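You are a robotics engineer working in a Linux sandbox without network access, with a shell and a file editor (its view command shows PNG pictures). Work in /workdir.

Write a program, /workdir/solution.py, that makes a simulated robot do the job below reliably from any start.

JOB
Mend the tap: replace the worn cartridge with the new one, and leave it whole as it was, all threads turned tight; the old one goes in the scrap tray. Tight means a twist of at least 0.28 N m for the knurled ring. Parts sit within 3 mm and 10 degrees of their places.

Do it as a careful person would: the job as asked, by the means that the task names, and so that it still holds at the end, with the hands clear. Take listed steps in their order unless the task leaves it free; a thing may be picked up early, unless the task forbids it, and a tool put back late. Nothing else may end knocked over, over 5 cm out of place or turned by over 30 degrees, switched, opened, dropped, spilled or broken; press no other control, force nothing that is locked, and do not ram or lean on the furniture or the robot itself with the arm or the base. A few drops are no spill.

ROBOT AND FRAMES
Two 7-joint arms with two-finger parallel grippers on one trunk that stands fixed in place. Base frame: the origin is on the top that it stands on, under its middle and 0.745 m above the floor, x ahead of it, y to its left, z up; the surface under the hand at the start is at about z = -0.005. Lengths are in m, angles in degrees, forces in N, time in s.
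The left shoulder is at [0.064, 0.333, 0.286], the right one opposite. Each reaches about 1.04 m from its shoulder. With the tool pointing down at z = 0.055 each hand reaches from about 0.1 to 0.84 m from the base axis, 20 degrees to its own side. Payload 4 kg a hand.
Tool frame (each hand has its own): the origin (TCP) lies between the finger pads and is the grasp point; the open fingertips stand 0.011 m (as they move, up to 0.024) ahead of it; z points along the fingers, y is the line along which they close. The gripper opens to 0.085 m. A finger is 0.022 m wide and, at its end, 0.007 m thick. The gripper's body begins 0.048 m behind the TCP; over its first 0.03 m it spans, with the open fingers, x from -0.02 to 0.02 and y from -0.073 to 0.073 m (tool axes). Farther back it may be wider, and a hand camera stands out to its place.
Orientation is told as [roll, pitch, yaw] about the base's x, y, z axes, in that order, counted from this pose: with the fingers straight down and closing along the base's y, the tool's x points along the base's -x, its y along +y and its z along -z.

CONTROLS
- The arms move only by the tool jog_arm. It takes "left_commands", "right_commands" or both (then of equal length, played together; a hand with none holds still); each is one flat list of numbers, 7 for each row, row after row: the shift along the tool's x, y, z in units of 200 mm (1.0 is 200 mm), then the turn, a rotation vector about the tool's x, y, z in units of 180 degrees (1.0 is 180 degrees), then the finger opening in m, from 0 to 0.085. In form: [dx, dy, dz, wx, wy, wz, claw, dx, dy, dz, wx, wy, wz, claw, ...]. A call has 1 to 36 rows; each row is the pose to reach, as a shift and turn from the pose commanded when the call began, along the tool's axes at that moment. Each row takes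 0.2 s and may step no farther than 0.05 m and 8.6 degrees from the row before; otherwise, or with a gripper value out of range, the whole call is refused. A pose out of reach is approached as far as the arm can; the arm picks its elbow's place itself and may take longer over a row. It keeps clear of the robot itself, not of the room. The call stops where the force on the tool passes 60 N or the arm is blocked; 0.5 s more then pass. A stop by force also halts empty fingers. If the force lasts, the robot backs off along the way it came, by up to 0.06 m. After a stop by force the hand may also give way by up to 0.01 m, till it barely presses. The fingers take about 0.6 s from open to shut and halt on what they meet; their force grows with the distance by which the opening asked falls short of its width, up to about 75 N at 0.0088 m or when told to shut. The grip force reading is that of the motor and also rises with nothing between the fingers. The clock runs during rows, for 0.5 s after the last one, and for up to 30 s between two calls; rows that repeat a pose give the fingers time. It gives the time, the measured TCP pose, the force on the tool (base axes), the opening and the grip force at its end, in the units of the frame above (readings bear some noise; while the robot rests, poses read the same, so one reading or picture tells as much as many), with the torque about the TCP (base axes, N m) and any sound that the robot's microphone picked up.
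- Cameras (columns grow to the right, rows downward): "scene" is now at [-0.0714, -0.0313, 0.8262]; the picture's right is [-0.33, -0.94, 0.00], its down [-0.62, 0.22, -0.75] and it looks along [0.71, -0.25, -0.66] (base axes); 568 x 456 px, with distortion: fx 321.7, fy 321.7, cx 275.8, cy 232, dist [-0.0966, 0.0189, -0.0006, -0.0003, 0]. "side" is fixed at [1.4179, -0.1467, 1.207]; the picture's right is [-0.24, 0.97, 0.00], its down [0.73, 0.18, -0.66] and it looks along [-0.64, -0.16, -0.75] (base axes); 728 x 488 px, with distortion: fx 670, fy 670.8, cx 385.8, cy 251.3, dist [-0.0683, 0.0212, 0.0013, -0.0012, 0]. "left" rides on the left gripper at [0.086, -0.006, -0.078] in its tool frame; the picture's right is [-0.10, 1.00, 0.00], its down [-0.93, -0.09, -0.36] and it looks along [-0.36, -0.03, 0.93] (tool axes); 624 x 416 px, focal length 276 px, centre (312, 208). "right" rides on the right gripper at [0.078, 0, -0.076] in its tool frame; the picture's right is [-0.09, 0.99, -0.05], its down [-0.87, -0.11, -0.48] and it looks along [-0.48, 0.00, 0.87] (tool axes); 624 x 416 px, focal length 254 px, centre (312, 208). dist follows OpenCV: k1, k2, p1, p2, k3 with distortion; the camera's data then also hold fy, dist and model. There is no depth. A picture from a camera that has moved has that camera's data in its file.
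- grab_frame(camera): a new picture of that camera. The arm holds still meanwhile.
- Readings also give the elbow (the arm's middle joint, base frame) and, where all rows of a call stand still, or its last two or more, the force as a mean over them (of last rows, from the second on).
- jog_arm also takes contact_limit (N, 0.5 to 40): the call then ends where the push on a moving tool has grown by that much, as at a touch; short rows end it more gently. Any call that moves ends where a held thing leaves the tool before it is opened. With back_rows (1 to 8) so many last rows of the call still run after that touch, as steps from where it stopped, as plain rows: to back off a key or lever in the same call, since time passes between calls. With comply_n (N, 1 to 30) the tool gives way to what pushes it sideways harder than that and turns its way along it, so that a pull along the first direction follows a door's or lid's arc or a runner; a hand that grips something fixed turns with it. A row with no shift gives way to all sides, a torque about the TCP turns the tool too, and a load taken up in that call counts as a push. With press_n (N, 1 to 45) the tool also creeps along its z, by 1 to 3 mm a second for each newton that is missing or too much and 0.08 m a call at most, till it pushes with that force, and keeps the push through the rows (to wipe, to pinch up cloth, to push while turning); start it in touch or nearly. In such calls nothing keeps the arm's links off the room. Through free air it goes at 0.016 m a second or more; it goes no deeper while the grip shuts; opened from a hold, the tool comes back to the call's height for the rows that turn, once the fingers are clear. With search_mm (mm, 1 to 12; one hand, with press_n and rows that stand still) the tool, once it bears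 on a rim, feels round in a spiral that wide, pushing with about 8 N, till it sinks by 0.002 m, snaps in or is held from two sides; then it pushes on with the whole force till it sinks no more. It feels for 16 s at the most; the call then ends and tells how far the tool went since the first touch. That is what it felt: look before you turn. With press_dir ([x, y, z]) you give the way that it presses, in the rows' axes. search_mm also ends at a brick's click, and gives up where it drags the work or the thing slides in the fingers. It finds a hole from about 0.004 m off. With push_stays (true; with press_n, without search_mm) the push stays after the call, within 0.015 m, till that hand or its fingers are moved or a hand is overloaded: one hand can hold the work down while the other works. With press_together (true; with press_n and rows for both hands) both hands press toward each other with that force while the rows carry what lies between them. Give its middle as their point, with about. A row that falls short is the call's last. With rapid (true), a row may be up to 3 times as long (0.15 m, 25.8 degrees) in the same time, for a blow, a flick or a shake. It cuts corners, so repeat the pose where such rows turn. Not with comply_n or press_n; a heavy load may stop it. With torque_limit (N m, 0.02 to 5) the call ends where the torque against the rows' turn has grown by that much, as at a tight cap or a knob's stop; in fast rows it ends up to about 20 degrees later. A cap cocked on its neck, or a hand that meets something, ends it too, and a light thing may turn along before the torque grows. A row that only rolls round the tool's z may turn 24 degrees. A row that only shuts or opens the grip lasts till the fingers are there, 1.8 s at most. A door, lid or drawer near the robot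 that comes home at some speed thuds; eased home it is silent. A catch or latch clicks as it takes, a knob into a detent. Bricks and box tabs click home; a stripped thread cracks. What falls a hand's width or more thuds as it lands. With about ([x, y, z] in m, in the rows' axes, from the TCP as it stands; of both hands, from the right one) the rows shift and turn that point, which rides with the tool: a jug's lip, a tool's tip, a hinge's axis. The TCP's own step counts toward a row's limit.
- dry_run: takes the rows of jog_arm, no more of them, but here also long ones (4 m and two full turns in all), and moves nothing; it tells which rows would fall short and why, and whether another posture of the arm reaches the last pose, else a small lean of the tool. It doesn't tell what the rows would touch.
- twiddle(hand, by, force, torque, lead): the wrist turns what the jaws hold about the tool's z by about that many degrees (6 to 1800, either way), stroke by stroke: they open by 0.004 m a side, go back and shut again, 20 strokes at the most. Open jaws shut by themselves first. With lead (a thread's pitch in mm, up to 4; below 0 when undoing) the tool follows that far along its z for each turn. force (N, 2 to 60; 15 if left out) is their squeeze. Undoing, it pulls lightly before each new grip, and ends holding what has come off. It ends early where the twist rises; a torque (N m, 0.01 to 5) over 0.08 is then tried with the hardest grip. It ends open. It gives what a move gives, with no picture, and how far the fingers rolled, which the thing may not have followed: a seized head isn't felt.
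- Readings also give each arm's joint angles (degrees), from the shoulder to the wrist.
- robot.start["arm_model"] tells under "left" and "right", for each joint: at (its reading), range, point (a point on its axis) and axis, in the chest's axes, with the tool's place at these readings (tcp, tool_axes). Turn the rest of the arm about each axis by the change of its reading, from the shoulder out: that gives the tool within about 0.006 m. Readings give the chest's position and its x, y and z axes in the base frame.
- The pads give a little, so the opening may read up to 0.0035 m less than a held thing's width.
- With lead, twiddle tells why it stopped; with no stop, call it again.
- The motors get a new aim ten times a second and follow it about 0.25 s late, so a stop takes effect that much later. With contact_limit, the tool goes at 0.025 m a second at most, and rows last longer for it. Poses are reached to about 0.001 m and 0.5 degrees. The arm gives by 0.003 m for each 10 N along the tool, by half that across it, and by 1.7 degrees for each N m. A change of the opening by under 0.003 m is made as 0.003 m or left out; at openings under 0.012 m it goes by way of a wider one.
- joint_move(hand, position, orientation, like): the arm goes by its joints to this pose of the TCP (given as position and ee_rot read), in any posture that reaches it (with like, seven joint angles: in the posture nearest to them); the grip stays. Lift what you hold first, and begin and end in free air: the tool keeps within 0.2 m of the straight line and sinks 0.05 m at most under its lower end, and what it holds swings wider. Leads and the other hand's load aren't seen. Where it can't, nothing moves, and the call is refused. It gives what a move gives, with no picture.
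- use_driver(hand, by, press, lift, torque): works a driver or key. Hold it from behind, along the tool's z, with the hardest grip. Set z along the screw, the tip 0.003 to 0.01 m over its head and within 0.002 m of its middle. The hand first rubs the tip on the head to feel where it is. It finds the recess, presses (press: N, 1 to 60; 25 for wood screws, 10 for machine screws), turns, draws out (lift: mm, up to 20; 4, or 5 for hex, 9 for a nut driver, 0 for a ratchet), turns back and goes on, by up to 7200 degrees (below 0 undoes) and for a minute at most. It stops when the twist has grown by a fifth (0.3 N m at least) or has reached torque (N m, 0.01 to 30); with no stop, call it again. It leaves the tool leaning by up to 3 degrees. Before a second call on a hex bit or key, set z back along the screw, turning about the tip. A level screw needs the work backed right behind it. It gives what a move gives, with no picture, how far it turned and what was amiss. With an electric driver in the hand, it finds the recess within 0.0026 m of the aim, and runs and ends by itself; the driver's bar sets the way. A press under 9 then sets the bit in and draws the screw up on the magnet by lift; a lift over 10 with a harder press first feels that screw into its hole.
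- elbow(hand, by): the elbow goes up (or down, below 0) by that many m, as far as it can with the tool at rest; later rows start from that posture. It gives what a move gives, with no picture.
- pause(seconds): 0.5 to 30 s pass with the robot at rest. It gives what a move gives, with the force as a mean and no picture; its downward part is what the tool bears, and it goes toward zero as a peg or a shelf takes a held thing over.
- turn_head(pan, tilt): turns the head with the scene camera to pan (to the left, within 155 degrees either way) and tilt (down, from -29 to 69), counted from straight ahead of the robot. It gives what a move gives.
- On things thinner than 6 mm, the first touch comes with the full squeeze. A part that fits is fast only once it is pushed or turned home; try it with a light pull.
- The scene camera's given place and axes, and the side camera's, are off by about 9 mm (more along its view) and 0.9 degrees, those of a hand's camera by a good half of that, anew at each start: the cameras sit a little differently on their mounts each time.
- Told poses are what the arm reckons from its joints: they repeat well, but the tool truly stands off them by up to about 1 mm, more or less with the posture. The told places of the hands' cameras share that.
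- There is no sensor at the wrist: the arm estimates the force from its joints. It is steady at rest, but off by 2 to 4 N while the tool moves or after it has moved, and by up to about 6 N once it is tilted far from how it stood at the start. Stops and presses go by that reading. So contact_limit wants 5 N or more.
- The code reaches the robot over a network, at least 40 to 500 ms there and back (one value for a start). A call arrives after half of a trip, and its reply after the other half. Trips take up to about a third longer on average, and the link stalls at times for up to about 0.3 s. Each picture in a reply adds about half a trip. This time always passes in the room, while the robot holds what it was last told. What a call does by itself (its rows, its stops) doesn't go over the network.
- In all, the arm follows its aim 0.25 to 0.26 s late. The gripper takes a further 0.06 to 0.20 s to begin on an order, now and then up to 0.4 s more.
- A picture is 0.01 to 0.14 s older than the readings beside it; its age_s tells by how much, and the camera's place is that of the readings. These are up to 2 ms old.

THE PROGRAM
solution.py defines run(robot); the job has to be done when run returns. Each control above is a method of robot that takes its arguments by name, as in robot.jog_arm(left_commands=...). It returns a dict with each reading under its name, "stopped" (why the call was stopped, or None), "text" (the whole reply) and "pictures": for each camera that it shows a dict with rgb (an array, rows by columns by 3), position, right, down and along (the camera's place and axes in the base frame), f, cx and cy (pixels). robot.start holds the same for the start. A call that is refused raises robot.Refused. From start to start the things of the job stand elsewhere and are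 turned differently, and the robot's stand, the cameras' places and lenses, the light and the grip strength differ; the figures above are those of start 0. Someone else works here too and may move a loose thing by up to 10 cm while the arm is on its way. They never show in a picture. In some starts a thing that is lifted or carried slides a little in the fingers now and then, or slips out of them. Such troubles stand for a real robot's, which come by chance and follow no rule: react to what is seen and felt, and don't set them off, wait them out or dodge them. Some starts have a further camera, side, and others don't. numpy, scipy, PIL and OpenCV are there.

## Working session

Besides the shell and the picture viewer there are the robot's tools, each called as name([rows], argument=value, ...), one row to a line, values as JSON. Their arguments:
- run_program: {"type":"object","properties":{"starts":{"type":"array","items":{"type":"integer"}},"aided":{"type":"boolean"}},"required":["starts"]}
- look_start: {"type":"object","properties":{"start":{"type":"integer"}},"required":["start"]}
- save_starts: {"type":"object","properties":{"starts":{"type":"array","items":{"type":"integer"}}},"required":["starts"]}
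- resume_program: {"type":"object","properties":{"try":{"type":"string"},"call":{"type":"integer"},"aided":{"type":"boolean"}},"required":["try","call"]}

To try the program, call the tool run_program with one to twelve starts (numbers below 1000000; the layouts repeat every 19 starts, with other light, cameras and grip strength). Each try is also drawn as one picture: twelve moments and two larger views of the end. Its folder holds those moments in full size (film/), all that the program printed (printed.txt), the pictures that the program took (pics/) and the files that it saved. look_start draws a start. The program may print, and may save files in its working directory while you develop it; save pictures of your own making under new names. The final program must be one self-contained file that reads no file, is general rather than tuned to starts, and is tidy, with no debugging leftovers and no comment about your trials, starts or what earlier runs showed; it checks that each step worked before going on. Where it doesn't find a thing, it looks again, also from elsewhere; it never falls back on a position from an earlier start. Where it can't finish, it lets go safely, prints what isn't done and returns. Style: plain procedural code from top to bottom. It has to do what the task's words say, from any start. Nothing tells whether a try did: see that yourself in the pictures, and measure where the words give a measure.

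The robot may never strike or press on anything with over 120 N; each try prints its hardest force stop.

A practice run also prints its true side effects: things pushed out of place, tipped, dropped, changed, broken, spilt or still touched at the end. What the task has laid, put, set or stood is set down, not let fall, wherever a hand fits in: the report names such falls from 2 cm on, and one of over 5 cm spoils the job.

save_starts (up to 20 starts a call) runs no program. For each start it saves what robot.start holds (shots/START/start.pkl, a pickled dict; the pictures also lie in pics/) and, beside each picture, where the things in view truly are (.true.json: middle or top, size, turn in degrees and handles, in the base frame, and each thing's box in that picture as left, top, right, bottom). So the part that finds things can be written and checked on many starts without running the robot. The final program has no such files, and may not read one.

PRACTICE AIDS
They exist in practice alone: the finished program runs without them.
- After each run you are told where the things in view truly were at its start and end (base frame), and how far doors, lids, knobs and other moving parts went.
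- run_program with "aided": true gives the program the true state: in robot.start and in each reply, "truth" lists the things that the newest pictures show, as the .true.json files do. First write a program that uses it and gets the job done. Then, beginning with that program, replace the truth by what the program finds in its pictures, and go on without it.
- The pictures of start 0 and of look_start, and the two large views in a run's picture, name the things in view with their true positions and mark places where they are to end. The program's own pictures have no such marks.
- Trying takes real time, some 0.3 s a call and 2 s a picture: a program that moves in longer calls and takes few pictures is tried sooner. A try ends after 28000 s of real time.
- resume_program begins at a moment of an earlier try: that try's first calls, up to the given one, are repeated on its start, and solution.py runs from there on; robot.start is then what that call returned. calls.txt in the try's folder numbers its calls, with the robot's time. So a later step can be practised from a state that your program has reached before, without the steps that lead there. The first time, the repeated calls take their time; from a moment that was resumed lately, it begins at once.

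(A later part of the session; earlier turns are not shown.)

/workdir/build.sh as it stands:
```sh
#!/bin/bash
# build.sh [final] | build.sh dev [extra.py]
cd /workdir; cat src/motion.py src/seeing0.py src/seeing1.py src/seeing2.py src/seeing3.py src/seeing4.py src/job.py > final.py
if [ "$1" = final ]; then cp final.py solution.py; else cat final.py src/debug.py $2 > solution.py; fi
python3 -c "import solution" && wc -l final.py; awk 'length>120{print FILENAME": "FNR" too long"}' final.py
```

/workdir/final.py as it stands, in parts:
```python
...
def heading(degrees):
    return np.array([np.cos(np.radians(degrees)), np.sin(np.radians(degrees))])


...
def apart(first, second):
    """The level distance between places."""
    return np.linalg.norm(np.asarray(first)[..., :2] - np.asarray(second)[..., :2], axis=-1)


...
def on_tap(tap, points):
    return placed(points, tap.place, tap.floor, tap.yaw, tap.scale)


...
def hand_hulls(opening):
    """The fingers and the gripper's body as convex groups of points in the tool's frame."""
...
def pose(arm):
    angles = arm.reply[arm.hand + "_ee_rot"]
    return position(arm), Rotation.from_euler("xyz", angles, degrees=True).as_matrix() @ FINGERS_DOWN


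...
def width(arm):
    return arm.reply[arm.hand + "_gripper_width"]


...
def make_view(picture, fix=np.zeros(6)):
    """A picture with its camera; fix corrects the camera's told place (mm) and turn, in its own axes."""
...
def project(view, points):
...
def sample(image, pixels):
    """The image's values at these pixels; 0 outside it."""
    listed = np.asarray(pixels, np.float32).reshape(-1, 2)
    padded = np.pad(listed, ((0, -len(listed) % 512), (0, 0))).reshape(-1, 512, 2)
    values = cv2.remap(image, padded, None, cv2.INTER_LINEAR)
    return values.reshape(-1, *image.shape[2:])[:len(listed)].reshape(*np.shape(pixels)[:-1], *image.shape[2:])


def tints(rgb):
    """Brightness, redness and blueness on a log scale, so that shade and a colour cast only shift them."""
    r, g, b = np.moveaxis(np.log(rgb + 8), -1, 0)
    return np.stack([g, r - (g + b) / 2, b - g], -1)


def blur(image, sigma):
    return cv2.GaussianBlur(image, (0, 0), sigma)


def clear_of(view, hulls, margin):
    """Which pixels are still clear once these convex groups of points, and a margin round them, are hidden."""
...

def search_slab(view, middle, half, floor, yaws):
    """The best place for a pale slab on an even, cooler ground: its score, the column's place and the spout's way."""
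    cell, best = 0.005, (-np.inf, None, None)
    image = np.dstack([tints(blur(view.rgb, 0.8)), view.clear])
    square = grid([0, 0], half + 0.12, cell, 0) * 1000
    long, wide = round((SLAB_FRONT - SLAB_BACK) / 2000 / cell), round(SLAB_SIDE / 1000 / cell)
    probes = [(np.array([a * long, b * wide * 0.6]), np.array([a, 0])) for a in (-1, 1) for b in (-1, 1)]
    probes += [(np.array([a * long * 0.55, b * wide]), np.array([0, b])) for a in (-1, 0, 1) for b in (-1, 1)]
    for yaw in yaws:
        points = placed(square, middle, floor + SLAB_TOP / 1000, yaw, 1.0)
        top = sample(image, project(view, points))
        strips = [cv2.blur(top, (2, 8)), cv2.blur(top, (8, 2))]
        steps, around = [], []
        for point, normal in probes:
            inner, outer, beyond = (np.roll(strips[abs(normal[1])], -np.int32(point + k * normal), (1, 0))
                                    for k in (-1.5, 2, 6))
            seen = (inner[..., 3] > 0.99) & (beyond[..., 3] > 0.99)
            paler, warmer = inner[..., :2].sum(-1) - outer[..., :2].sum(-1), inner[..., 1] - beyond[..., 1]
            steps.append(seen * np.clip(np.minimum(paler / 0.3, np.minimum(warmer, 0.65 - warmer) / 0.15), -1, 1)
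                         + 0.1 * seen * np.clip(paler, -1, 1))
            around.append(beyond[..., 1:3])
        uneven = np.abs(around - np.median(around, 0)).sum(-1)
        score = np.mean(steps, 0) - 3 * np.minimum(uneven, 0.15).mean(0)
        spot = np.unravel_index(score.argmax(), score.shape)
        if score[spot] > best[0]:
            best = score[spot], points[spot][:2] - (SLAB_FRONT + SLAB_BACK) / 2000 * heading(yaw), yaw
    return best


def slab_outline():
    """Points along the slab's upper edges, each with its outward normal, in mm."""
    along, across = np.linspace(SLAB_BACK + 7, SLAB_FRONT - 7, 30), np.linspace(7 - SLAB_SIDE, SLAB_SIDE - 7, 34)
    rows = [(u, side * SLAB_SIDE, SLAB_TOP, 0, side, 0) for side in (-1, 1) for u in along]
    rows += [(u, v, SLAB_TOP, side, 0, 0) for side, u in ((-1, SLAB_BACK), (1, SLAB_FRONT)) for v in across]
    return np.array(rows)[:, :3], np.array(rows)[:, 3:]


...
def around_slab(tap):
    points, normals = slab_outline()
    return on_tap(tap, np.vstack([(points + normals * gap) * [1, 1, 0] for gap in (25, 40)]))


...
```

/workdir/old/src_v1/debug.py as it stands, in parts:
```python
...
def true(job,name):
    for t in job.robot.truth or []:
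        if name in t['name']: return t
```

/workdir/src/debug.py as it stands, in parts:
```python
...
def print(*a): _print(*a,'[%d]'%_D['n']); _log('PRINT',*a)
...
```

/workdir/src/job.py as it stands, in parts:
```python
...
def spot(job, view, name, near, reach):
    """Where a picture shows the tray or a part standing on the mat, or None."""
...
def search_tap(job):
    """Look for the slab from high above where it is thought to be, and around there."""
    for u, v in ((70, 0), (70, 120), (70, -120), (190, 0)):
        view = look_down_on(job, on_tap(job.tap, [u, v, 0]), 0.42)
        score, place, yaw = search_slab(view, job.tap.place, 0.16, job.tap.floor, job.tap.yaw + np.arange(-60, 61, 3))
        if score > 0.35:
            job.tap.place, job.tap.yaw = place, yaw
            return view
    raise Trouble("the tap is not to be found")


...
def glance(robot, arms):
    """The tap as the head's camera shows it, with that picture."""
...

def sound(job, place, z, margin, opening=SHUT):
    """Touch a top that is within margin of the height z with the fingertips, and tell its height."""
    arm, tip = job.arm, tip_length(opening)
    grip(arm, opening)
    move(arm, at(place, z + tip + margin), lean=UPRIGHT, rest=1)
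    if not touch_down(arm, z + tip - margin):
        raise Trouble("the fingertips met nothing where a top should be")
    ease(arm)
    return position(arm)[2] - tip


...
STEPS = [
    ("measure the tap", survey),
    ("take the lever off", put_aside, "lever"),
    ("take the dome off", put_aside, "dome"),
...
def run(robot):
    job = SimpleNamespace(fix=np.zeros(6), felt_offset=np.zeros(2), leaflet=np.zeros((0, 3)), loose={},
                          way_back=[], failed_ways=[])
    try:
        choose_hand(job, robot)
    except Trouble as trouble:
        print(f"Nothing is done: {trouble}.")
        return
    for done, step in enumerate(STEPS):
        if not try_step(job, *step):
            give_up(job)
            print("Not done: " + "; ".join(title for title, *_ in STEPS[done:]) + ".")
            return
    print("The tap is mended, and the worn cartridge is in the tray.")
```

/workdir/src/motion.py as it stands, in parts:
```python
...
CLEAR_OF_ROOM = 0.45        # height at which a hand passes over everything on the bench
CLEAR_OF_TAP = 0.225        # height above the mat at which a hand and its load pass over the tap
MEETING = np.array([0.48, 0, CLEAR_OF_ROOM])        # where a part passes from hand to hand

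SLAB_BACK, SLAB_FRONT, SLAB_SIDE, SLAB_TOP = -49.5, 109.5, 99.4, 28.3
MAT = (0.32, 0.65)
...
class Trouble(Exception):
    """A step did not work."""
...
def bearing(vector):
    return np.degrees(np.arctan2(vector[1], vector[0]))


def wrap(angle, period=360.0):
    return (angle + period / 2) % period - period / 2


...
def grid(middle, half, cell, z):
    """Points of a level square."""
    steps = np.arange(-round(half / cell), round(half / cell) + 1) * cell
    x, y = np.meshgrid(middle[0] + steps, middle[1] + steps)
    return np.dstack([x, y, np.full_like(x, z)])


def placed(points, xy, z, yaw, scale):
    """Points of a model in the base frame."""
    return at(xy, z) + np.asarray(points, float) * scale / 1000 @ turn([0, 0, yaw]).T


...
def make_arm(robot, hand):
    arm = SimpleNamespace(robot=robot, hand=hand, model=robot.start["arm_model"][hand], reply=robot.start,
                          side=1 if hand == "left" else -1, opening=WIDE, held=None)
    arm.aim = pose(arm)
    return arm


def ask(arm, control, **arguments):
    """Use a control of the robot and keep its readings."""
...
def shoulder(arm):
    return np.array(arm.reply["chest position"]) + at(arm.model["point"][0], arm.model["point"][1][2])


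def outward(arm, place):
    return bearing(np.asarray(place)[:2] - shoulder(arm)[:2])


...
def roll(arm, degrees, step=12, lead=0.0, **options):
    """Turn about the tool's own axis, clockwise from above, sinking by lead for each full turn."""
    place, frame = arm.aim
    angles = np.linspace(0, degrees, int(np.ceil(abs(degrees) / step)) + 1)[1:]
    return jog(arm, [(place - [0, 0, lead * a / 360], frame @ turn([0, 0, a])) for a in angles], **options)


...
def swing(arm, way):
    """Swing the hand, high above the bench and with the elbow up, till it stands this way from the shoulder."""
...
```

```bash
cd /workdir && cat > gl.py <<'P'
import json,pickle,glob,sys,numpy as np,cv2
from PIL import Image
import final as F
def load(p):
    d=json.load(open(p+'.json')); d['rgb']=np.array(Image.open(p+'.png').convert('RGB')); return d
if __name__=='__main__':
    ims=[]
    for p in ('runs/050_start204/pics/000_scene','runs/050_start204/pics/014_scene'):
        d=load(p); print({k:v for k,v in d.items() if k!='rgb'})
        v=F.make_view(d)
        r=F.search_slab(v,[0.5,0],0.65,0.0,np.arange(-90,90,10)); print('best',r)
        r2=F.search_slab(v,[0.527,-0.117],0.02,0.0,np.arange(-90,90,10)); print('true',r2)
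        im=d['rgb'].copy()
        for rr,c in ((r,(255,0,0)),(r2,(0,255,0))):
            t=F.SimpleNamespace(place=rr[1],yaw=rr[2],floor=0.,scale=1.)
            for q in F.project(v,F.on_tap(t,F.slab_outline()[0][::4])): 
                if 0<=q[0]<im.shape[1] and 0<=q[1]<im.shape[0]: im[int(q[1]),int(q[0])]=c
        ims.append(im)
    Image.fromarray(np.hstack(ims)).save('tmp/gl.png')
P
python3 gl.py; ls runs/*/pics/000_scene.png | wc -l; ls shots | wc -l; nproc
```

```text
{'position': [-0.0781, -0.0065, 0.8081], 'right': [-0.0793, -0.9969, 0.0], 'down': [-0.7935, 0.0631, -0.6053], 'along': [0.6034, -0.048, -0.796], 'f': 228.0, 'cx': 287.5, 'cy': 223.9, 'fy': 227.8, 'dist': [-0.0678, 0.0279, 0.0001, -0.0006, 0], 'model': 'radial', 'age_s': 0.052}
best (np.float64(0.3964722563326359), array([ 0.47861511, -0.08799254]), np.int64(-20))
true (np.float64(0.3906828344613314), array([ 0.47873711, -0.08879197]), np.int64(-20))
{'position': [-0.0696, -0.0, 0.8198], 'right': [0.0, -1.0, 0.0], 'down': [-0.707, 0.0, -0.7072], 'along': [0.7072, 0.0, -0.707], 'f': 228.0, 'cx': 287.5, 'cy': 223.9, 'fy': 227.8, 'dist': [-0.0678, 0.0279, 0.0001, -0.0006, 0], 'model': 'radial', 'age_s': 0.044}
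best (np.float64(0.4220603383611887), array([1.18926926, 0.56895333]), np.int64(-10))
true (np.float64(0.38506705760955817), array([ 0.47873711, -0.08879197]), np.int64(-20))
237
20
2
```

View /workdir/tmp/gl.png

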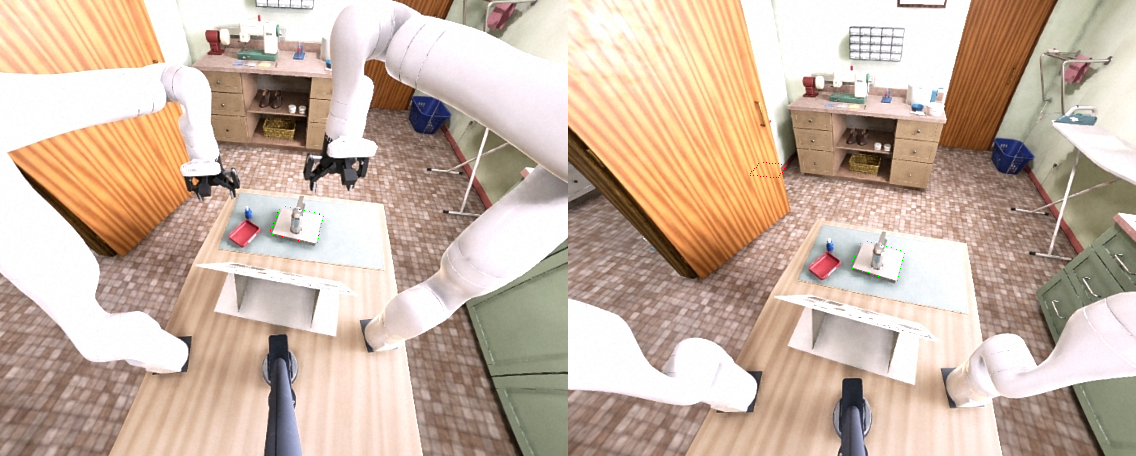

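```bash
cd /workdir && grep -n "^def grid" -A6 src/*.py && grep -n "^def around_slab" -A8 src/*.py && grep -n "^def read_cues" -A25 src/*.py; ls shots; python3 - <<'P'
import json,glob,re,numpy as np
print(str(json.load(open('shots/204/pics/000_scene.true.json')))[:900])
A={};B={}
for f in sorted(glob.glob('runs/0[34]*/log.txt')):
    s=[float(m) for m in re.findall(r'## search_slab \(np.float64\(([-0-9.]+)',open(f).read())]
    n=int(re.search(r'start(\d+)',f).group(1))
    if len(s)>1: A[n]=s[0]; B[n]=s[1]
print(len(A),'scene',np.round(sorted(A.values())[:15],2),'hand',np.round(sorted(B.values())[:15],2))
P
```

```text
src/motion.py:132:def grid(middle, half, cell, z):
src/motion.py-133-    """Points of a level square."""
src/motion.py-134-    steps = np.arange(-round(half / cell), round(half / cell) + 1) * cell
src/motion.py-135-    x, y = np.meshgrid(middle[0] + steps, middle[1] + steps)
src/motion.py-136-    return np.dstack([x, y, np.full_like(x, z)])
src/motion.py-137-
src/motion.py-138-
src/seeing3.py:114:def around_slab(tap):
src/seeing3.py-115-    points, normals = slab_outline()
src/seeing3.py-116-    return on_tap(tap, np.vstack([(points + normals * gap) * [1, 1, 0] for gap in (25, 40)]))
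src/seeing3.py-117-
src/seeing3.py-118-
src/seeing3.py-119-def find_mat(views, tap):
src/seeing3.py-120-    """Points of the oblong mat that any of these pictures shows bare, and how much room each has around it."""
src/seeing3.py-121-    cell = 0.005
src/seeing3.py-122-    square = grid([0, 0], 0.45, cell, 0) * 1000
src/seeing3.py:20:def read_cues(view, mat):
src/seeing3.py-21-    """Maps of colours and edges. Colours are judged against the mat's, at those of its points that are in view."""
src/seeing3.py-22-    smooth = blur(view.rgb, 0.7)
src/seeing3.py-23-    pixels = project(view, mat)
src/seeing3.py-24-    seen = sample(view.clear, pixels) > 0.99
src/seeing3.py-25-    ground = sample(smooth, pixels[seen]) if seen.sum() > 20 else smooth[view.clear > 0]
src/seeing3.py-26-    light, red, blue = np.moveaxis(tints(smooth) - np.median(tints(ground), 0), -1, 0)
src/seeing3.py-27-    slopes = cv2.Sobel(np.sqrt(smooth), -1, 1, 0) + 1j * cv2.Sobel(np.sqrt(smooth), -1, 0, 1)
src/seeing3.py-28-    edge = (slopes ** 2).sum(-1) / ((abs(slopes) ** 2).sum(-1) + 12)
src/seeing3.py-29-    view.cues = {"edge": np.dstack([edge.real, edge.imag]) * view.clear[..., None]}
src/seeing3.py-30-    for name, cue in (("blue", ramp(blue / 2 - red, 0.3, 0.6)), ("red", ramp(red + blue / 2, 0.45, 0.7)),
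src/seeing3.py-31-                      ("brass", ramp(-blue, 0.15, 0.4) * ramp(red, 0.1, 0.25)),
src/seeing3.py-32-                      ("mat", ramp(np.hypot(red, blue), 0.17, 0.1) * ramp(abs(light + 0.2), 0.8, 0.6))):
src/seeing3.py-33-        view.cues[name] = np.float32(cue * view.clear)
src/seeing3.py-34-    return view
src/seeing3.py-35-
src/seeing3.py-36-
src/seeing3.py-37-def edge_match(view, points, tangents):
src/seeing3.py-38-    """How well the picture's edges follow a model's, point by point, from 0 to 1."""
src/seeing3.py-39-    pixels = project(view, points)
src/seeing3.py-40-    way = project(view, points + tangents) - pixels
src/seeing3.py-41-    angle = 2 * np.arctan2(way[..., 1], way[..., 0])
src/seeing3.py-42-    edge = sample(view.cues["edge"], pixels)
src/seeing3.py-43-    return np.maximum(-edge[..., 0] * np.cos(angle) - edge[..., 1] * np.sin(angle), 0)
src/seeing3.py-44-
src/seeing3.py-45-
0
1
10
11
12
13
14
15
16
17
18
2
204
3
4
5
6
7
8
9
{'time_s': 0.0, 'things': [{'name': 'new cartridge', 'centre': [0.609, 0.098, 0.035], 'size': [0.032, 0.035, 0.067], 'yaw': 101.0, 'tilt': 0, 'foot_top_z': [0.002, 0.069], 'box': [245, 206, 252, 219]}, {'name': 'chrome dome', 'centre': [0.496, -0.105, 0.118], 'size': [0.045, 0.045, 0.019], 'yaw': 70.0, 'tilt': 0, 'foot_top_z': [0.109, 0.128], 'box': [291, 214, 303, 222]}, {'name': 'tap lever', 'centre': [0.524, -0.116, 0.143], 'size': [0.039, 0.099, 0.027], 'yaw': 70.0, 'tilt': 0, 'foot_top_z': [0.13, 0.157], 'box': [292, 195, 304, 218]}, {'name': 'scrap tray', 'top': [0.506, 0.114, 0.006], 'size': [0.11, 0.081], 'yaw': -41.0}, {'name': 'scrap tray', 'centre': [0.506, 0.114, 0.012], 'size': [0.116, 0.087, 0.021], 'yaw': -41.0, 'tilt': 0, 'foot_top_z': [0.002, 0.023], 'box': [229, 220, 260, 248]}, {'name': 'tap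 leaflet', 'centre': [0.224, -0.014, 0.129], 'size': [0.423, 0.194, 0.267], 'ya
93 scene [0.39 0.42 0.44 0.45 0.49 0.5  0.5  0.51 0.52 0.53 0.53 0.55 0.56 0.56
 0.56] hand [0.26 0.26 0.28 0.29 0.3  0.32 0.34 0.39 0.41 0.42 0.42 0.45 0.5  0.5
 0.51]
```

save_starts(starts=[1000,1001,1002,1003,1004,1005,1006,1007,1008,1009,1010,1011,1012,1013,1014,1015,1016,1017,1018,1019])

```text
shots/1000: start.pkl, pics/000_scene.true.json, pics/000_right.true.json, pics/000_left.true.json, pics/000_side.true.json
shots/1001: start.pkl, pics/000_scene.true.json, pics/000_right.true.json, pics/000_left.true.json, pics/000_side.true.json
shots/1002: start.pkl, pics/000_scene.true.json, pics/000_right.true.json, pics/000_left.true.json, pics/000_side.true.json
shots/1003: start.pkl, pics/000_scene.true.json, pics/000_right.true.json, pics/000_left.true.json, pics/000_side.true.json
shots/1004: start.pkl, pics/000_scene.true.json, pics/000_right.true.json, pics/000_left.true.json, pics/000_side.true.json
shots/1005: start.pkl, pics/000_scene.true.json, pics/000_right.true.json, pics/000_left.true.json, pics/000_side.true.json
shots/1006: start.pkl, pics/000_scene.true.json, pics/000_right.true.json, pics/000_left.true.json, pics/000_side.true.json
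shots/1007: start.pkl, pics/000_scene.true.json, pics/000_right.true.json, pics/000_left.true.json, pics/000_side.true.json
shots/1008: start.pkl, pics/000_scene.true.json, pics/000_right.true.json, pics/000_left.true.json, pics/000_side.true.json
shots/1009: start.pkl, pics/000_scene.true.json, pics/000_right.true.json, pics/000_left.true.json, pics/000_side.true.json
shots/1010: start.pkl, pics/000_scene.true.json, pics/000_right.true.json, pics/000_left.true.json, pics/000_side.true.json
shots/1011: start.pkl, pics/000_scene.true.json, pics/000_right.true.json, pics/000_left.true.json, pics/000_side.true.json
shots/1012: start.pkl, pics/000_scene.true.json, pics/000_right.true.json, pics/000_left.true.json, pics/000_side.true.json
shots/1013: start.pkl, pics/000_scene.true.json, pics/000_right.true.json, pics/000_left.true.json, pics/000_side.true.json
shots/1014: start.pkl, pics/000_scene.true.json, pics/000_right.true.json, pics/000_left.true.json, pics/000_side.true.json
shots/1015: start.pkl, pics/000_scene.true.json, pics/000_right.true.json, pics/000_left.true.json, pics/000_side.true.json
shots/1016: start.pkl, pics/000_scene.true.json, pics/000_right.true.json, pics/000_left.true.json, pics/000_side.true.json
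shots/1017: start.pkl, pics/000_scene.true.json, pics/000_right.true.json, pics/000_left.true.json, pics/000_side.true.json
shots/1018: start.pkl, pics/000_scene.true.json, pics/000_right.true.json, pics/000_left.true.json, pics/000_side.true.json
shots/1019: start.pkl, pics/000_scene.true.json, pics/000_right.true.json, pics/000_left.true.json, pics/000_side.true.json
```

```bash
cd /workdir && cat > gl2.py <<'P'
import json,pickle,glob,sys,re,os,numpy as np,cv2
from multiprocessing import Pool
import final as F
from gl import load
cv2.setNumThreads(1)
TR={}
for n in range(19):
    for f in glob.glob('shots/%d/pics/*.true.json'%n):
        for t in json.load(open(f))['things']:
            if t['name']=='chrome dome': TR[n]=(np.array(t['centre'][:2]),t['yaw']-90)
def scenes():
    S={}
    for p in sorted(glob.glob('runs/*/pics/000_scene.png')): S[int(re.search(r'start(\d+)',p).group(1))]=p[:-4]
    for p in glob.glob('shots/*/pics/000_scene.png'): S[int(p.split('/')[1])]=p[:-4]
    return S
def one(a):
    n,p=a; v=F.make_view(load(p)); pl,yaw=TR[n%19]
    r=F.search_slab(v,[0.5,0],0.65,0.0,np.arange(-90,90,10))
    mid=pl+0.03*F.heading(yaw)
    t=F.search_slab(v,mid,0.04,0.0,yaw+np.arange(-4,5,2))
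    return n,p,r[0],float(F.apart(r[1]+0.03*F.heading(r[2]),mid)),t[0],r[1],float(v.focal[0]),float(np.median(v.rgb))
if __name__=='__main__':
    print({n:(p.round(2).tolist(),y) for n,(p,y) in TR.items()})
    S=scenes(); print(len(S))
    with Pool(2) as P: R=P.map(one,sorted(S.items()))
    pickle.dump(R,open('tmp/gl2.pkl','wb'))
    for r in sorted(R,key=lambda r:r[2])[:20]: print(r[0],r[0]%19,'%.2f off %.3f true %.2f'%r[2:5],r[5].round(2),r[6:])
    print('wrong',[(r[0],round(r[2],2),r[5].round(2)) for r in R if r[3]>0.05])
P
time timeout 560 python3 gl2.py
```

```text
{0: ([0.61, -0.4], -44.0), 1: ([0.6, -0.33], -46.0), 2: ([0.42, -0.02], 10.0), 3: ([0.4, -0.3], -49.0), 4: ([0.56, -0.3], -45.0), 5: ([0.51, -0.11], -12.0), 6: ([0.41, -0.36], -45.0), 7: ([0.4, 0.24], 33.0), 8: ([0.45, -0.08], -10.0), 9: ([0.42, -0.25], -49.0), 10: ([0.5, -0.1], -20.0), 11: ([0.35, -0.41], -44.0), 12: ([0.54, 0.03], 4.0), 13: ([0.45, -0.25], -33.0), 14: ([0.5, -0.11], -20.0), 15: ([0.46, -0.25], -27.0), 16: ([0.44, 0.25], 27.0), 17: ([0.55, -0.09], -22.0), 18: ([0.41, 0.29], 58.0)}
200
1009 2 0.33 off 0.006 true 0.35 [ 0.43 -0.02] (301.5, 157.0)
133 0 0.39 off 0.004 true 0.46 [ 0.6 -0.4] (311.1, 131.0)
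204 14 0.40 off 0.025 true 0.41 [ 0.48 -0.09] (228.0, 193.0)
144 11 0.42 off 0.007 true 0.43 [ 0.35 -0.4 ] (320.6, 113.0)
209 0 0.43 off 0.021 true 0.45 [ 0.58 -0.4 ] (257.7, 109.0)
1006 18 0.44 off 0.027 true 0.43 [0.41 0.27] (272.2, 132.0)
189 18 0.44 off 0.006 true 0.49 [0.41 0.29] (246.2, 143.0)
168 16 0.45 off 0.037 true 0.53 [0.44 0.29] (273.1, 118.0)
19 0 0.46 off 0.011 true 0.47 [ 0.62 -0.4 ] (267.8, 143.0)
56 18 0.47 off 0.022 true 0.51 [0.41 0.27] (286.4, 124.0)
198 8 0.48 off 0.028 true 0.51 [ 0.42 -0.06] (242.8, 136.0)
178 7 0.48 off 0.029 true 0.50 [0.39 0.27] (249.4, 115.0)
152 0 0.49 off 0.011 true 0.49 [ 0.6  -0.41] (297.3, 130.0)
125 11 0.50 off 0.008 true 0.51 [ 0.36 -0.42] (240.1, 117.0)
190 0 0.50 off 0.015 true 0.54 [ 0.59 -0.4 ] (251.8, 142.0)
170 18 0.51 off 0.008 true 0.51 [0.4  0.29] (232.0, 123.0)
1018 11 0.51 off 0.020 true 0.54 [ 0.37 -0.42] (305.4, 155.0)
173 2 0.51 off 0.030 true 0.56 [0.41 0.  ] (264.6, 124.0)
141 8 0.52 off 0.009 true 0.55 [ 0.44 -0.09] (272.3, 102.0)
114 0 0.52 off 0.008 true 0.57 [ 0.6 -0.4] (311.9, 91.0)
wrong []
real	2m24.481s
user	4m34.265s
sys	0m8.463s
```

```bash
cd /workdir && python3 - <<'P'
import json,glob,re,numpy as np
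for f in sorted(glob.glob('runs/0[34]*/log.txt')):
    s=[round(float(m),2) for m in re.findall(r'## search_slab \(np.float64\(([-0-9.]+)',open(f).read())]
    if len(s)>1 and min(s)<0.46: print(f,s)
P
ls runs | wc -l; ls runs/*/pics/*_left.png runs/*/pics/*_right.png | wc -l
```

```text
runs/031_start90/log.txt [0.63, 0.53, 0.26, 0.18, 0.19, 0.22, 0.26, 0.2, 0.19, 0.26, 0.17, 0.18, 0.18, 0.29, 0.16, 0.18, 0.19, 0.28, 0.16, 0.18, 0.18, 0.28, 0.17, 0.18, 0.19, 0.28]
runs/031_start94/log.txt [0.56, 0.29, 0.28, 0.55]
runs/036_start102/log.txt [0.81, 0.42]
runs/039_start113/log.txt [0.75, 0.28, 0.2, 0.74]
runs/039_start132/log.txt [0.53, 0.34, 0.26, 0.64]
runs/039_start133/log.txt [0.39, 0.41, 0.55]
runs/040_start113/log.txt [0.75, 0.26, 0.2, 0.74]
runs/040_start133/log.txt [0.39, 0.41, 0.55]
runs/041_start140/log.txt [0.69, 0.42]
runs/041_start141/log.txt [0.52, 0.57, 0.27, 0.29, 0.23, 0.23, 0.28, 0.27, 0.23, 0.31, 0.29, 0.28, 0.23, 0.31, 0.27, 0.29, 0.24, 0.32, 0.28, 0.28, 0.23, 0.32, 0.28, 0.29, 0.25, 0.32]
runs/041_start144/log.txt [0.42, 0.32, 0.35, 0.64]
runs/042_start146/log.txt [0.7, 0.45]
runs/042_start151/log.txt [0.57, 0.28, 0.24, 0.58]
runs/043_start162/log.txt [0.58, 0.39]
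runs/043_start168/log.txt [0.45, 0.54]
runs/044_start151/log.txt [0.57, 0.28, 0.24, 0.57]
runs/045_start151/log.txt [0.57, 0.28, 0.24, 0.56]
runs/047_start170/log.txt [0.51, 0.26, 0.28, 0.48]
runs/047_start189/log.txt [0.44, 0.3, 0.22, 0.51]
257
12553
```

```bash
cd /workdir && cat > gl3.py <<'P'
import glob,pickle,numpy as np,cv2,re
from PIL import Image
import final as F
from gl2 import TR
def hview(p):
    pic=pickle.load(open(p,'rb')); v=F.make_view(pic); h=pic['cam']; r=pic['read']
    arm=F.SimpleNamespace(hand=h,reply=r)
    place,frame=F.pose(arm)
    v.clear=F.clear_of(v,[place+hull@frame.T for hull in F.hand_hulls(F.width(arm))],10)
    return v,pic
if __name__=='__main__':
    rows=[]
    for d in ('047_start170','047_start189','041_start144'):
        n=int(d.split('start')[1]); pl,yaw=TR[n%19]; ims=[]
        for p in sorted(glob.glob('runs/%s/p*.pkl'%d))[:3]:
            v,pic=hview(p); tap=pic['state']['tap']
            r=F.search_slab(v,tap.place,0.16,0.0,tap.yaw+np.arange(-60,61,3))
            print(d,pic['who'],'%.2f off %.3f yaw %.0f'%(r[0],F.apart(r[1],pl),r[2]-yaw))
            im=(v.rgb*(0.6+0.4*v.clear[...,None])).astype(np.uint8)
            ims.append(cv2.resize(im,None,fx=.75,fy=.75,interpolation=cv2.INTER_AREA))
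        if ims: rows.append(np.hstack(ims))
    Image.fromarray(np.vstack(rows)).save('tmp/gl3.png')
P
python3 gl3.py
```

```text
047_start170 look<look_down_on<search_tap 0.26 off 0.002 yaw -2
047_start170 look<look_down_on<search_tap 0.28 off 0.234 yaw -5
047_start170 look<look_down_on<search_tap 0.48 off 0.002 yaw 1
047_start189 look<look_down_on<search_tap 0.30 off 0.009 yaw -1
047_start189 look<look_down_on<search_tap 0.22 off 0.240 yaw -4
047_start189 look<look_down_on<search_tap 0.51 off 0.006 yaw 2
041_start144 look<look_down_on<search_tap 0.32 off 0.006 yaw 6
041_start144 look<look_down_on<search_tap 0.35 off 0.008 yaw -0
041_start144 look<look_down_on<search_tap 0.64 off 0.008 yaw -0
```

View /workdir/tmp/gl3.png

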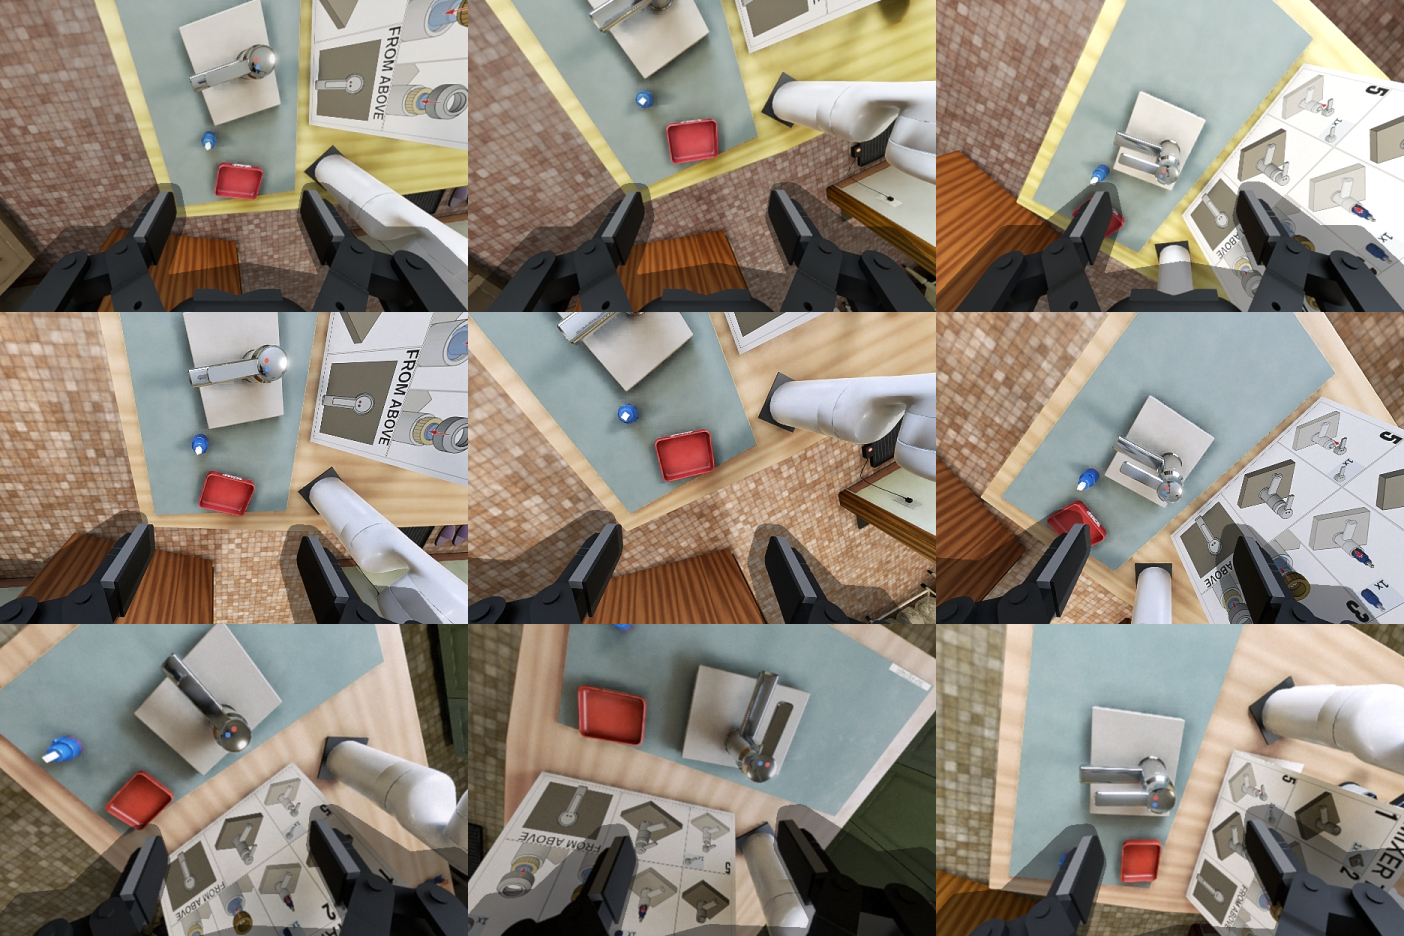

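```bash
cd /workdir && cat > gl4.py <<'P'
import glob,pickle,re,numpy as np,cv2
from multiprocessing import Pool
import final as F
from final import *
from gl import load
from gl2 import TR,scenes
def maps(view, middle, half, floor, yaws):
    cell=0.005
    image = np.dstack([tints(blur(view.rgb, 0.8)), view.clear])
    square = grid([0, 0], half + 0.12, cell, 0) * 1000
    long, wide = round((SLAB_FRONT - SLAB_BACK) / 2000 / cell), round(SLAB_SIDE / 1000 / cell)
    probes = [(np.array([a * long, b * wide * 0.6]), np.array([a, 0])) for a in (-1, 1) for b in (-1, 1)]
    probes += [(np.array([a * long * 0.55, b * wide]), np.array([0, b])) for a in (-1, 0, 1) for b in (-1, 1)]
    for yaw in yaws:
        points = placed(square, middle, floor + SLAB_TOP / 1000, yaw, 1.0)
        top = sample(image, project(view, points))
        strips = [cv2.blur(top, (2, 8)), cv2.blur(top, (8, 2))]
        steps, around = [], []
        for point, normal in probes:
            inner, outer, beyond = (np.roll(strips[abs(normal[1])], -np.int32(point + k * normal), (1, 0)) for k in (-1.5, 2, 6))
            seen = (inner[..., 3] > 0.99) & (beyond[..., 3] > 0.99)
            paler, warmer = inner[..., :2].sum(-1) - outer[..., :2].sum(-1), inner[..., 1] - beyond[..., 1]
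            steps.append(seen * np.clip(np.minimum(paler / 0.3, np.minimum(warmer, 0.65 - warmer) / 0.15), -1, 1) + 0.1 * seen * np.clip(paler, -1, 1))
            around.append(beyond[..., 1:3])
        ground=np.median(around,0)
        uneven = np.abs(around - ground).sum(-1)
        yield points,np.mean(steps, 0) - 3 * np.minimum(uneven, 0.15).mean(0),ground
def one(a):
    n,p=a; v=make_view(load(p)); pl,yaw=TR[n%19]; mid=pl+0.03*heading(yaw)
    t=(-9,0); f=np.full(3,-9.)
    for pts,s,g in maps(v,[0.5,0],0.65,0.,np.arange(-90,90,10)):
        d=apart(pts,mid); st=np.where(d<0.05,s,-9); i=np.unravel_index(st.argmax(),s.shape)
        t=max(t,(st[i],g[i][0]))
        sf=np.where(d>0.12,s,-9); inr=apart(pts,[0.35,0])<0.65
        f=np.maximum(f,[sf.max(),np.where(inr,sf,-9).max(),np.where(inr,sf-2*np.maximum(g[...,0],0),-9).max()])
    return n,p,*t,*f
if __name__=='__main__':
    S=sorted(scenes().items())+[(int(re.search(r'start(\d+)',p).group(1)),p[:-4]) for p in glob.glob('runs/0[345]*/pics/*_scene.png') if '000_' not in p]
    with Pool(2) as P: R=P.map(one,S)
    A=np.array([r[2:] for r in R]); print(len(A))
    for k,nm in enumerate(('true','mat redness','false','false in reach','false in reach, cool')): print(nm,np.percentile(A[:,k],[0,2,10,50,90,98,100]).round(2))
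    for r in sorted(R,key=lambda r:r[2]-r[6])[:6]: print(r[1],np.round(r[2:],2))
P
time timeout 560 python3 gl4.py; grep -n "^def make_arm" -A12 src/motion.py; grep -n "^def swing" -A28 src/motion.py; grep -n "^def pose" -A6 src/motion.py; grep -n "job.eye\|job.gaze\|choose_hand\|glance" src/*.py
```

```text
203
true [0.33 0.41 0.52 0.7  0.84 0.96 0.98]
mat redness [-0.41 -0.19 -0.15 -0.06  0.01  0.07  0.1 ]
false [0.1  0.14 0.17 0.24 0.38 0.46 0.55]
false in reach [0.1  0.12 0.15 0.21 0.32 0.38 0.5 ]
false in reach, cool [-0.02  0.03  0.07  0.15  0.25  0.32  0.39]
shots/1009/pics/000_scene [0.33 0.02 0.24 0.16 0.16]
runs/040_start125/pics/000_scene [ 0.5  -0.08  0.38  0.33  0.31]
runs/042_start152/pics/000_scene [ 0.49 -0.15  0.28  0.28  0.28]
runs/046_start178/pics/000_scene [ 0.48 -0.06  0.25  0.25  0.25]
runs/050_start204/pics/014_scene [ 0.39 -0.04  0.42  0.16  0.15]
runs/021_start19/pics/000_scene [ 0.46 -0.08  0.39  0.31  0.21]
221:def make_arm(robot, hand):
222-    arm = SimpleNamespace(robot=robot, hand=hand, model=robot.start["arm_model"][hand], reply=robot.start,
223-                          side=1 if hand == "left" else -1, opening=WIDE, held=None)
224-    arm.aim = pose(arm)
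225-    return arm
226-
227-
228-def ask(arm, control, **arguments):
229-    """Use a control of the robot and keep its readings."""
230-    try:
231-        arm.reply = getattr(arm.robot, control)(**arguments)
232-    except arm.robot.Refused as refusal:
233-        raise Trouble(f"the robot refused a move ({refusal})") from None
410:def swing(arm, way):
411-    """Swing the hand, high above the bench and with the elbow up, till it stands this way from the shoulder."""
412-    shift(arm, max(CLEAR_OF_ROOM - position(arm)[2], 0), 0.03)
413-    begin = outward(arm, position(arm))
414-    for angle in np.linspace(begin, way, int(abs(way - begin) / 45) + 2)[1:].tolist():
415-        try:
416-            ask(arm, "joint_move", hand=arm.hand, position=high_place(arm, angle).tolist(),
417-                orientation=[0, 0, wrap(angle + 180)], like=[-arm.side * angle, 20, 0, 55, 0, 105, 0])
418-            arm.aim = pose(arm)
419-        except Trouble:
420-            move(arm, high_place(arm, angle), angle + 180, UPRIGHT)
421-        check_hold(arm)
422-        if arm.reply["stopped"]:
423-            raise Trouble("the arm was " + arm.reply["stopped"])
424-
425-
426-def creep(arm, way, goal):
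427-    """Go gently this way, at most till level with a goal, and tell whether something was met."""
428-    for _ in range(5):
429-        free, left = push(arm, way), way @ (goal - arm.aim[0])
430-        if left < 0.001 or not slide(arm, left * way, 0.0025, contact_limit=6):
431-            return push(arm, way) - free > 3 and way @ (goal - position(arm)) > 0.001
432-        met = position(arm)
433-        slide(arm, 0.0025 * way, 0.0025)
434-        if way @ (position(arm) - met) < 0.0012:
435-            return True
436-    return True
437-
438-
241:def pose(arm):
242-    angles = arm.reply[arm.hand + "_ee_rot"]
243-    return position(arm), Rotation.from_euler("xyz", angles, degrees=True).as_matrix() @ FINGERS_DOWN
244-
245-
246-def push(arm, way=DOWN):
247-    """How hard the tool presses this way; below 0 it pulls."""
src/job.py:49:    squint, choices = np.degrees(np.arccos(job.gaze[2])), [(-np.inf, wrist_yaw(arm, eye), UPRIGHT)]
src/job.py:53:            lean = lean_to_reach(arm, eye, yaw, job.eye, lean_toward(yaw + 180, max(0, squint - 20)))
src/job.py:54:            askance = np.degrees(np.arccos(DOWN @ tool_axes(yaw, lean) @ job.gaze * 0.9999))
src/job.py:57:    tcp = eye - tool_axes(yaw, lean) @ job.eye
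src/job.py:150:def glance(robot, arms):
src/job.py:167:def choose_hand(job, robot):
src/job.py:171:    job.tap, view = glance(robot, arms)
src/job.py:184:    job.eye, job.gaze = (camera["position"] - place) @ frame, camera["along"] @ frame
src/job.py:975:        choose_hand(job, robot)
real	2m59.369s
user	5m38.723s
sys	0m9.003s
```

```bash
cd /workdir && cp -r src old/src_050 && python3 - <<'P'
def sub(p,*pairs):
    s=open(p).read()
    for a,b in pairs:
        assert s.count(a)==1,(p,a,s.count(a)); s=s.replace(a,b)
    open(p,'w').write(s)
sub('src/motion.py',
('''    arm.aim = pose(arm)
    return arm
''','''    camera, (place, frame) = robot.start["pictures"][hand], pose(arm)
    arm.aim, arm.eye, arm.gaze = (place, frame), (camera["position"] - place) @ frame, camera["along"] @ frame
    return arm
'''),
('''MEETING = np.array([0.48, 0, CLEAR_OF_ROOM])        # where a part passes from hand to hand
''','''MEETING = np.array([0.48, 0, CLEAR_OF_ROOM])        # where a part passes from hand to hand
WORK_MIDDLE, WORK_RADIUS = np.array([0.35, 0]), 0.65        # the part of the bench that the hands reach
'''))
sub('src/seeing2.py',
('def search_slab(view, middle, half, floor, yaws):','def search_slab(view, middle, reach, floor, yaws):'),
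('grid([0, 0], half + 0.12, cell, 0) * 1000','grid([0, 0], reach + 0.12, cell, 0) * 1000'),
('''np.minimum(uneven, 0.15).mean(0)
''','''np.minimum(uneven, 0.15).mean(0)
        score[apart(points, middle) > reach] = -np.inf
'''))
s=open('src/job.py').read()
i,j=s.index('def glance(robot, arms):'),s.index('def sound(job, place')
s=s[:i]+'''def glance(job):
    """A picture from the head. On later tries the arms go aside and the head looks about."""
    robot = job.arm.robot
    if not job.attempt:
        return make_view(robot.start["pictures"]["scene"])
    for arm in (job.arm, job.helper):
        swing(arm, 90 * arm.side)
    ask(job.arm, "turn_head", pan=(35, 0, -35)[job.attempt % 3], tilt=50)
    return make_view(robot.grab_frame(camera="scene")["pictures"]["scene"])


def choose_hand(job):
    """Give the work to the arm that reaches it best, and put the other one aside."""
    def strain(arm):
        reach = apart(shoulder(arm), job.tap.place)
        others = [apart(shoulder(arm), thing.place) for thing in job.loose.values()]
        return reach + 10 * max(abs(reach - 0.45) - 0.15, 0) + sum(max(abs(d - 0.48) - 0.2, 0) for d in others)

    job.arm, job.helper = sorted((job.arm, job.helper), key=strain)
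    swing(job.helper, 90 * job.helper.side)
    swing(job.arm, outward(job.arm, job.tap.place))


def find_tap(job):
    """Spot the tap with the head and make sure of it with a hand. A find that isn't borne out is passed over once."""
    view = glance(job)
    view.clear, job.doubted = clear_of(view, job.doubted, 0), []
    score, place, yaw = search_slab(view, WORK_MIDDLE, WORK_RADIUS, job.tap.floor, np.arange(-90, 90, 10))
    if score < 0.28:
        raise Trouble("the tap is not in sight")
    job.tap.place, job.tap.yaw = place, bearing(place) + wrap(yaw - bearing(place), 180)
    job.doubted, job.mat = [on_tap(job.tap, slab_outline()[0])], around_slab(job.tap)
    job.loose = {name: thing for name in ("tray", "new cartridge") if (thing := spot(job, view, name, place, 0.36))}
    choose_hand(job)
    search_tap(job)


'''+s[j:]
s=s.replace('job.eye','arm.eye').replace('job.gaze','arm.gaze')
open('src/job.py','w').write(s)
sub('src/job.py',
('''on_tap(job.tap, [u, v, 0]), 0.42)
''','''on_tap(job.tap, [u, v, 0]), 0.42, (0, 70, -70)[job.attempt % 3])
'''),
('search_slab(view, job.tap.place, 0.16,','search_slab(view, job.tap.place, 0.25,'),
('''    ("measure the tap", survey),
''','''    ("find the tap", find_tap),
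    ("measure the tap", survey),
'''),
('''    job = SimpleNamespace(fix=np.zeros(6), felt_offset=np.zeros(2), leaflet=np.zeros((0, 3)), loose={},
                          way_back=[], failed_ways=[])
    try:
        choose_hand(job, robot)
    except Trouble as trouble:
        print(f"Nothing is done: {trouble}.")
        return
''','''    job = SimpleNamespace(arm=make_arm(robot, "left"), helper=make_arm(robot, "right"),
                          tap=SimpleNamespace(place=WORK_MIDDLE, yaw=0.0, floor=0.0, scale=1.0),
                          fix=np.zeros(6), felt_offset=np.zeros(2), leaflet=np.zeros((0, 3)), loose={},
                          doubted=[], way_back=[], failed_ways=[])
'''))
P
./build.sh final && diff old/solution_050.py solution.py; python3 -m pyflakes solution.py 2>&1 | head; grep -n "^def apart" -A4 solution.py; grep -n "^def ease" -A14 solution.py
cat > gl5.py <<'P'
import glob,re,numpy as np,importlib.util
from multiprocessing import Pool
import final as F
from gl import load
from gl2 import TR,scenes
from gl3 import hview
def one(a):
    n,p=a; v=F.make_view(load(p)); pl,yaw=TR[n%19]
    r=F.search_slab(v,F.WORK_MIDDLE,F.WORK_RADIUS,0.0,np.arange(-90,90,10))
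    return r[0],F.apart(r[1],pl),abs(F.wrap(r[2]-yaw))
def two(p):
    n=int(re.search(r'start(\d+)',p).group(1)); v,pic=hview(p)
    if 'search_tap' not in pic['who']: return None
    tap=pic['state']['tap']; r=F.search_slab(v,tap.place,0.25,0.0,tap.yaw+np.arange(-60,61,3))
    return r[0],F.apart(r[1],TR[n%19][0])
if __name__=='__main__':
    with Pool(2) as P:
        A=np.array(P.map(one,sorted(scenes().items())+[(204,'runs/050_start204/pics/014_scene')])); print(len(A),A.min(0),A.max(0))
        B=np.array([x for x in P.map(two,[p for d in glob.glob('runs/04[1-9]*') for p in sorted(glob.glob(d+'/p*.pkl'))[:3]]) if x]); print(len(B),B[B[:,0]>0.35].max(0),(B[:,0]>0.35).sum())
P
timeout 500 python3 gl5.py
```

```text
1947 final.py
29a30
> WORK_MIDDLE, WORK_RADIUS = np.array([0.35, 0]), 0.65        # the part of the bench that the hands reach
224c225,226
<     arm.aim = pose(arm)
---
>     camera, (place, frame) = robot.start["pictures"][hand], pose(arm)
>     arm.aim, arm.eye, arm.gaze = (place, frame), (camera["position"] - place) @ frame, camera["along"] @ frame
python3.13: No module named pyflakes
87:def apart(first, second):
88-    """The level distance between places."""
89-    return np.linalg.norm(np.asarray(first)[..., :2] - np.asarray(second)[..., :2], axis=-1)
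90-
91-
453:def ease(arm):
454-    """Take the push or pull off, leaving the tool where it is."""
455-    shift(arm, position(arm)[2] - arm.aim[0][2], 0.005)
456-
457-
458-def pull(arm, height, newtons):
459-    """Rise slowly to a height, pulling no harder than this, and tell whether that was enough."""
460-    for _ in range(3):
461-        if not shift(arm, height - arm.aim[0][2], 0.00125, contact_limit=newtons):
462-            return True
463-        ease(arm)
464-    return False
465-
466-
467-def lift_lightly(arm, height):
201 [0.31987361 0.00034942 0.        ] [0.9674586  0.04191498 9.        ]
76 [0.96361515 0.01537689] 64Traceback (most recent call last):
  File "<stdin>", line 17, in <module>
  File "<stdin>", line 4, in sub
AssertionError: ('src/seeing2.py', 'def search_slab(view, middle, half, floor, yaws):', 0)
```

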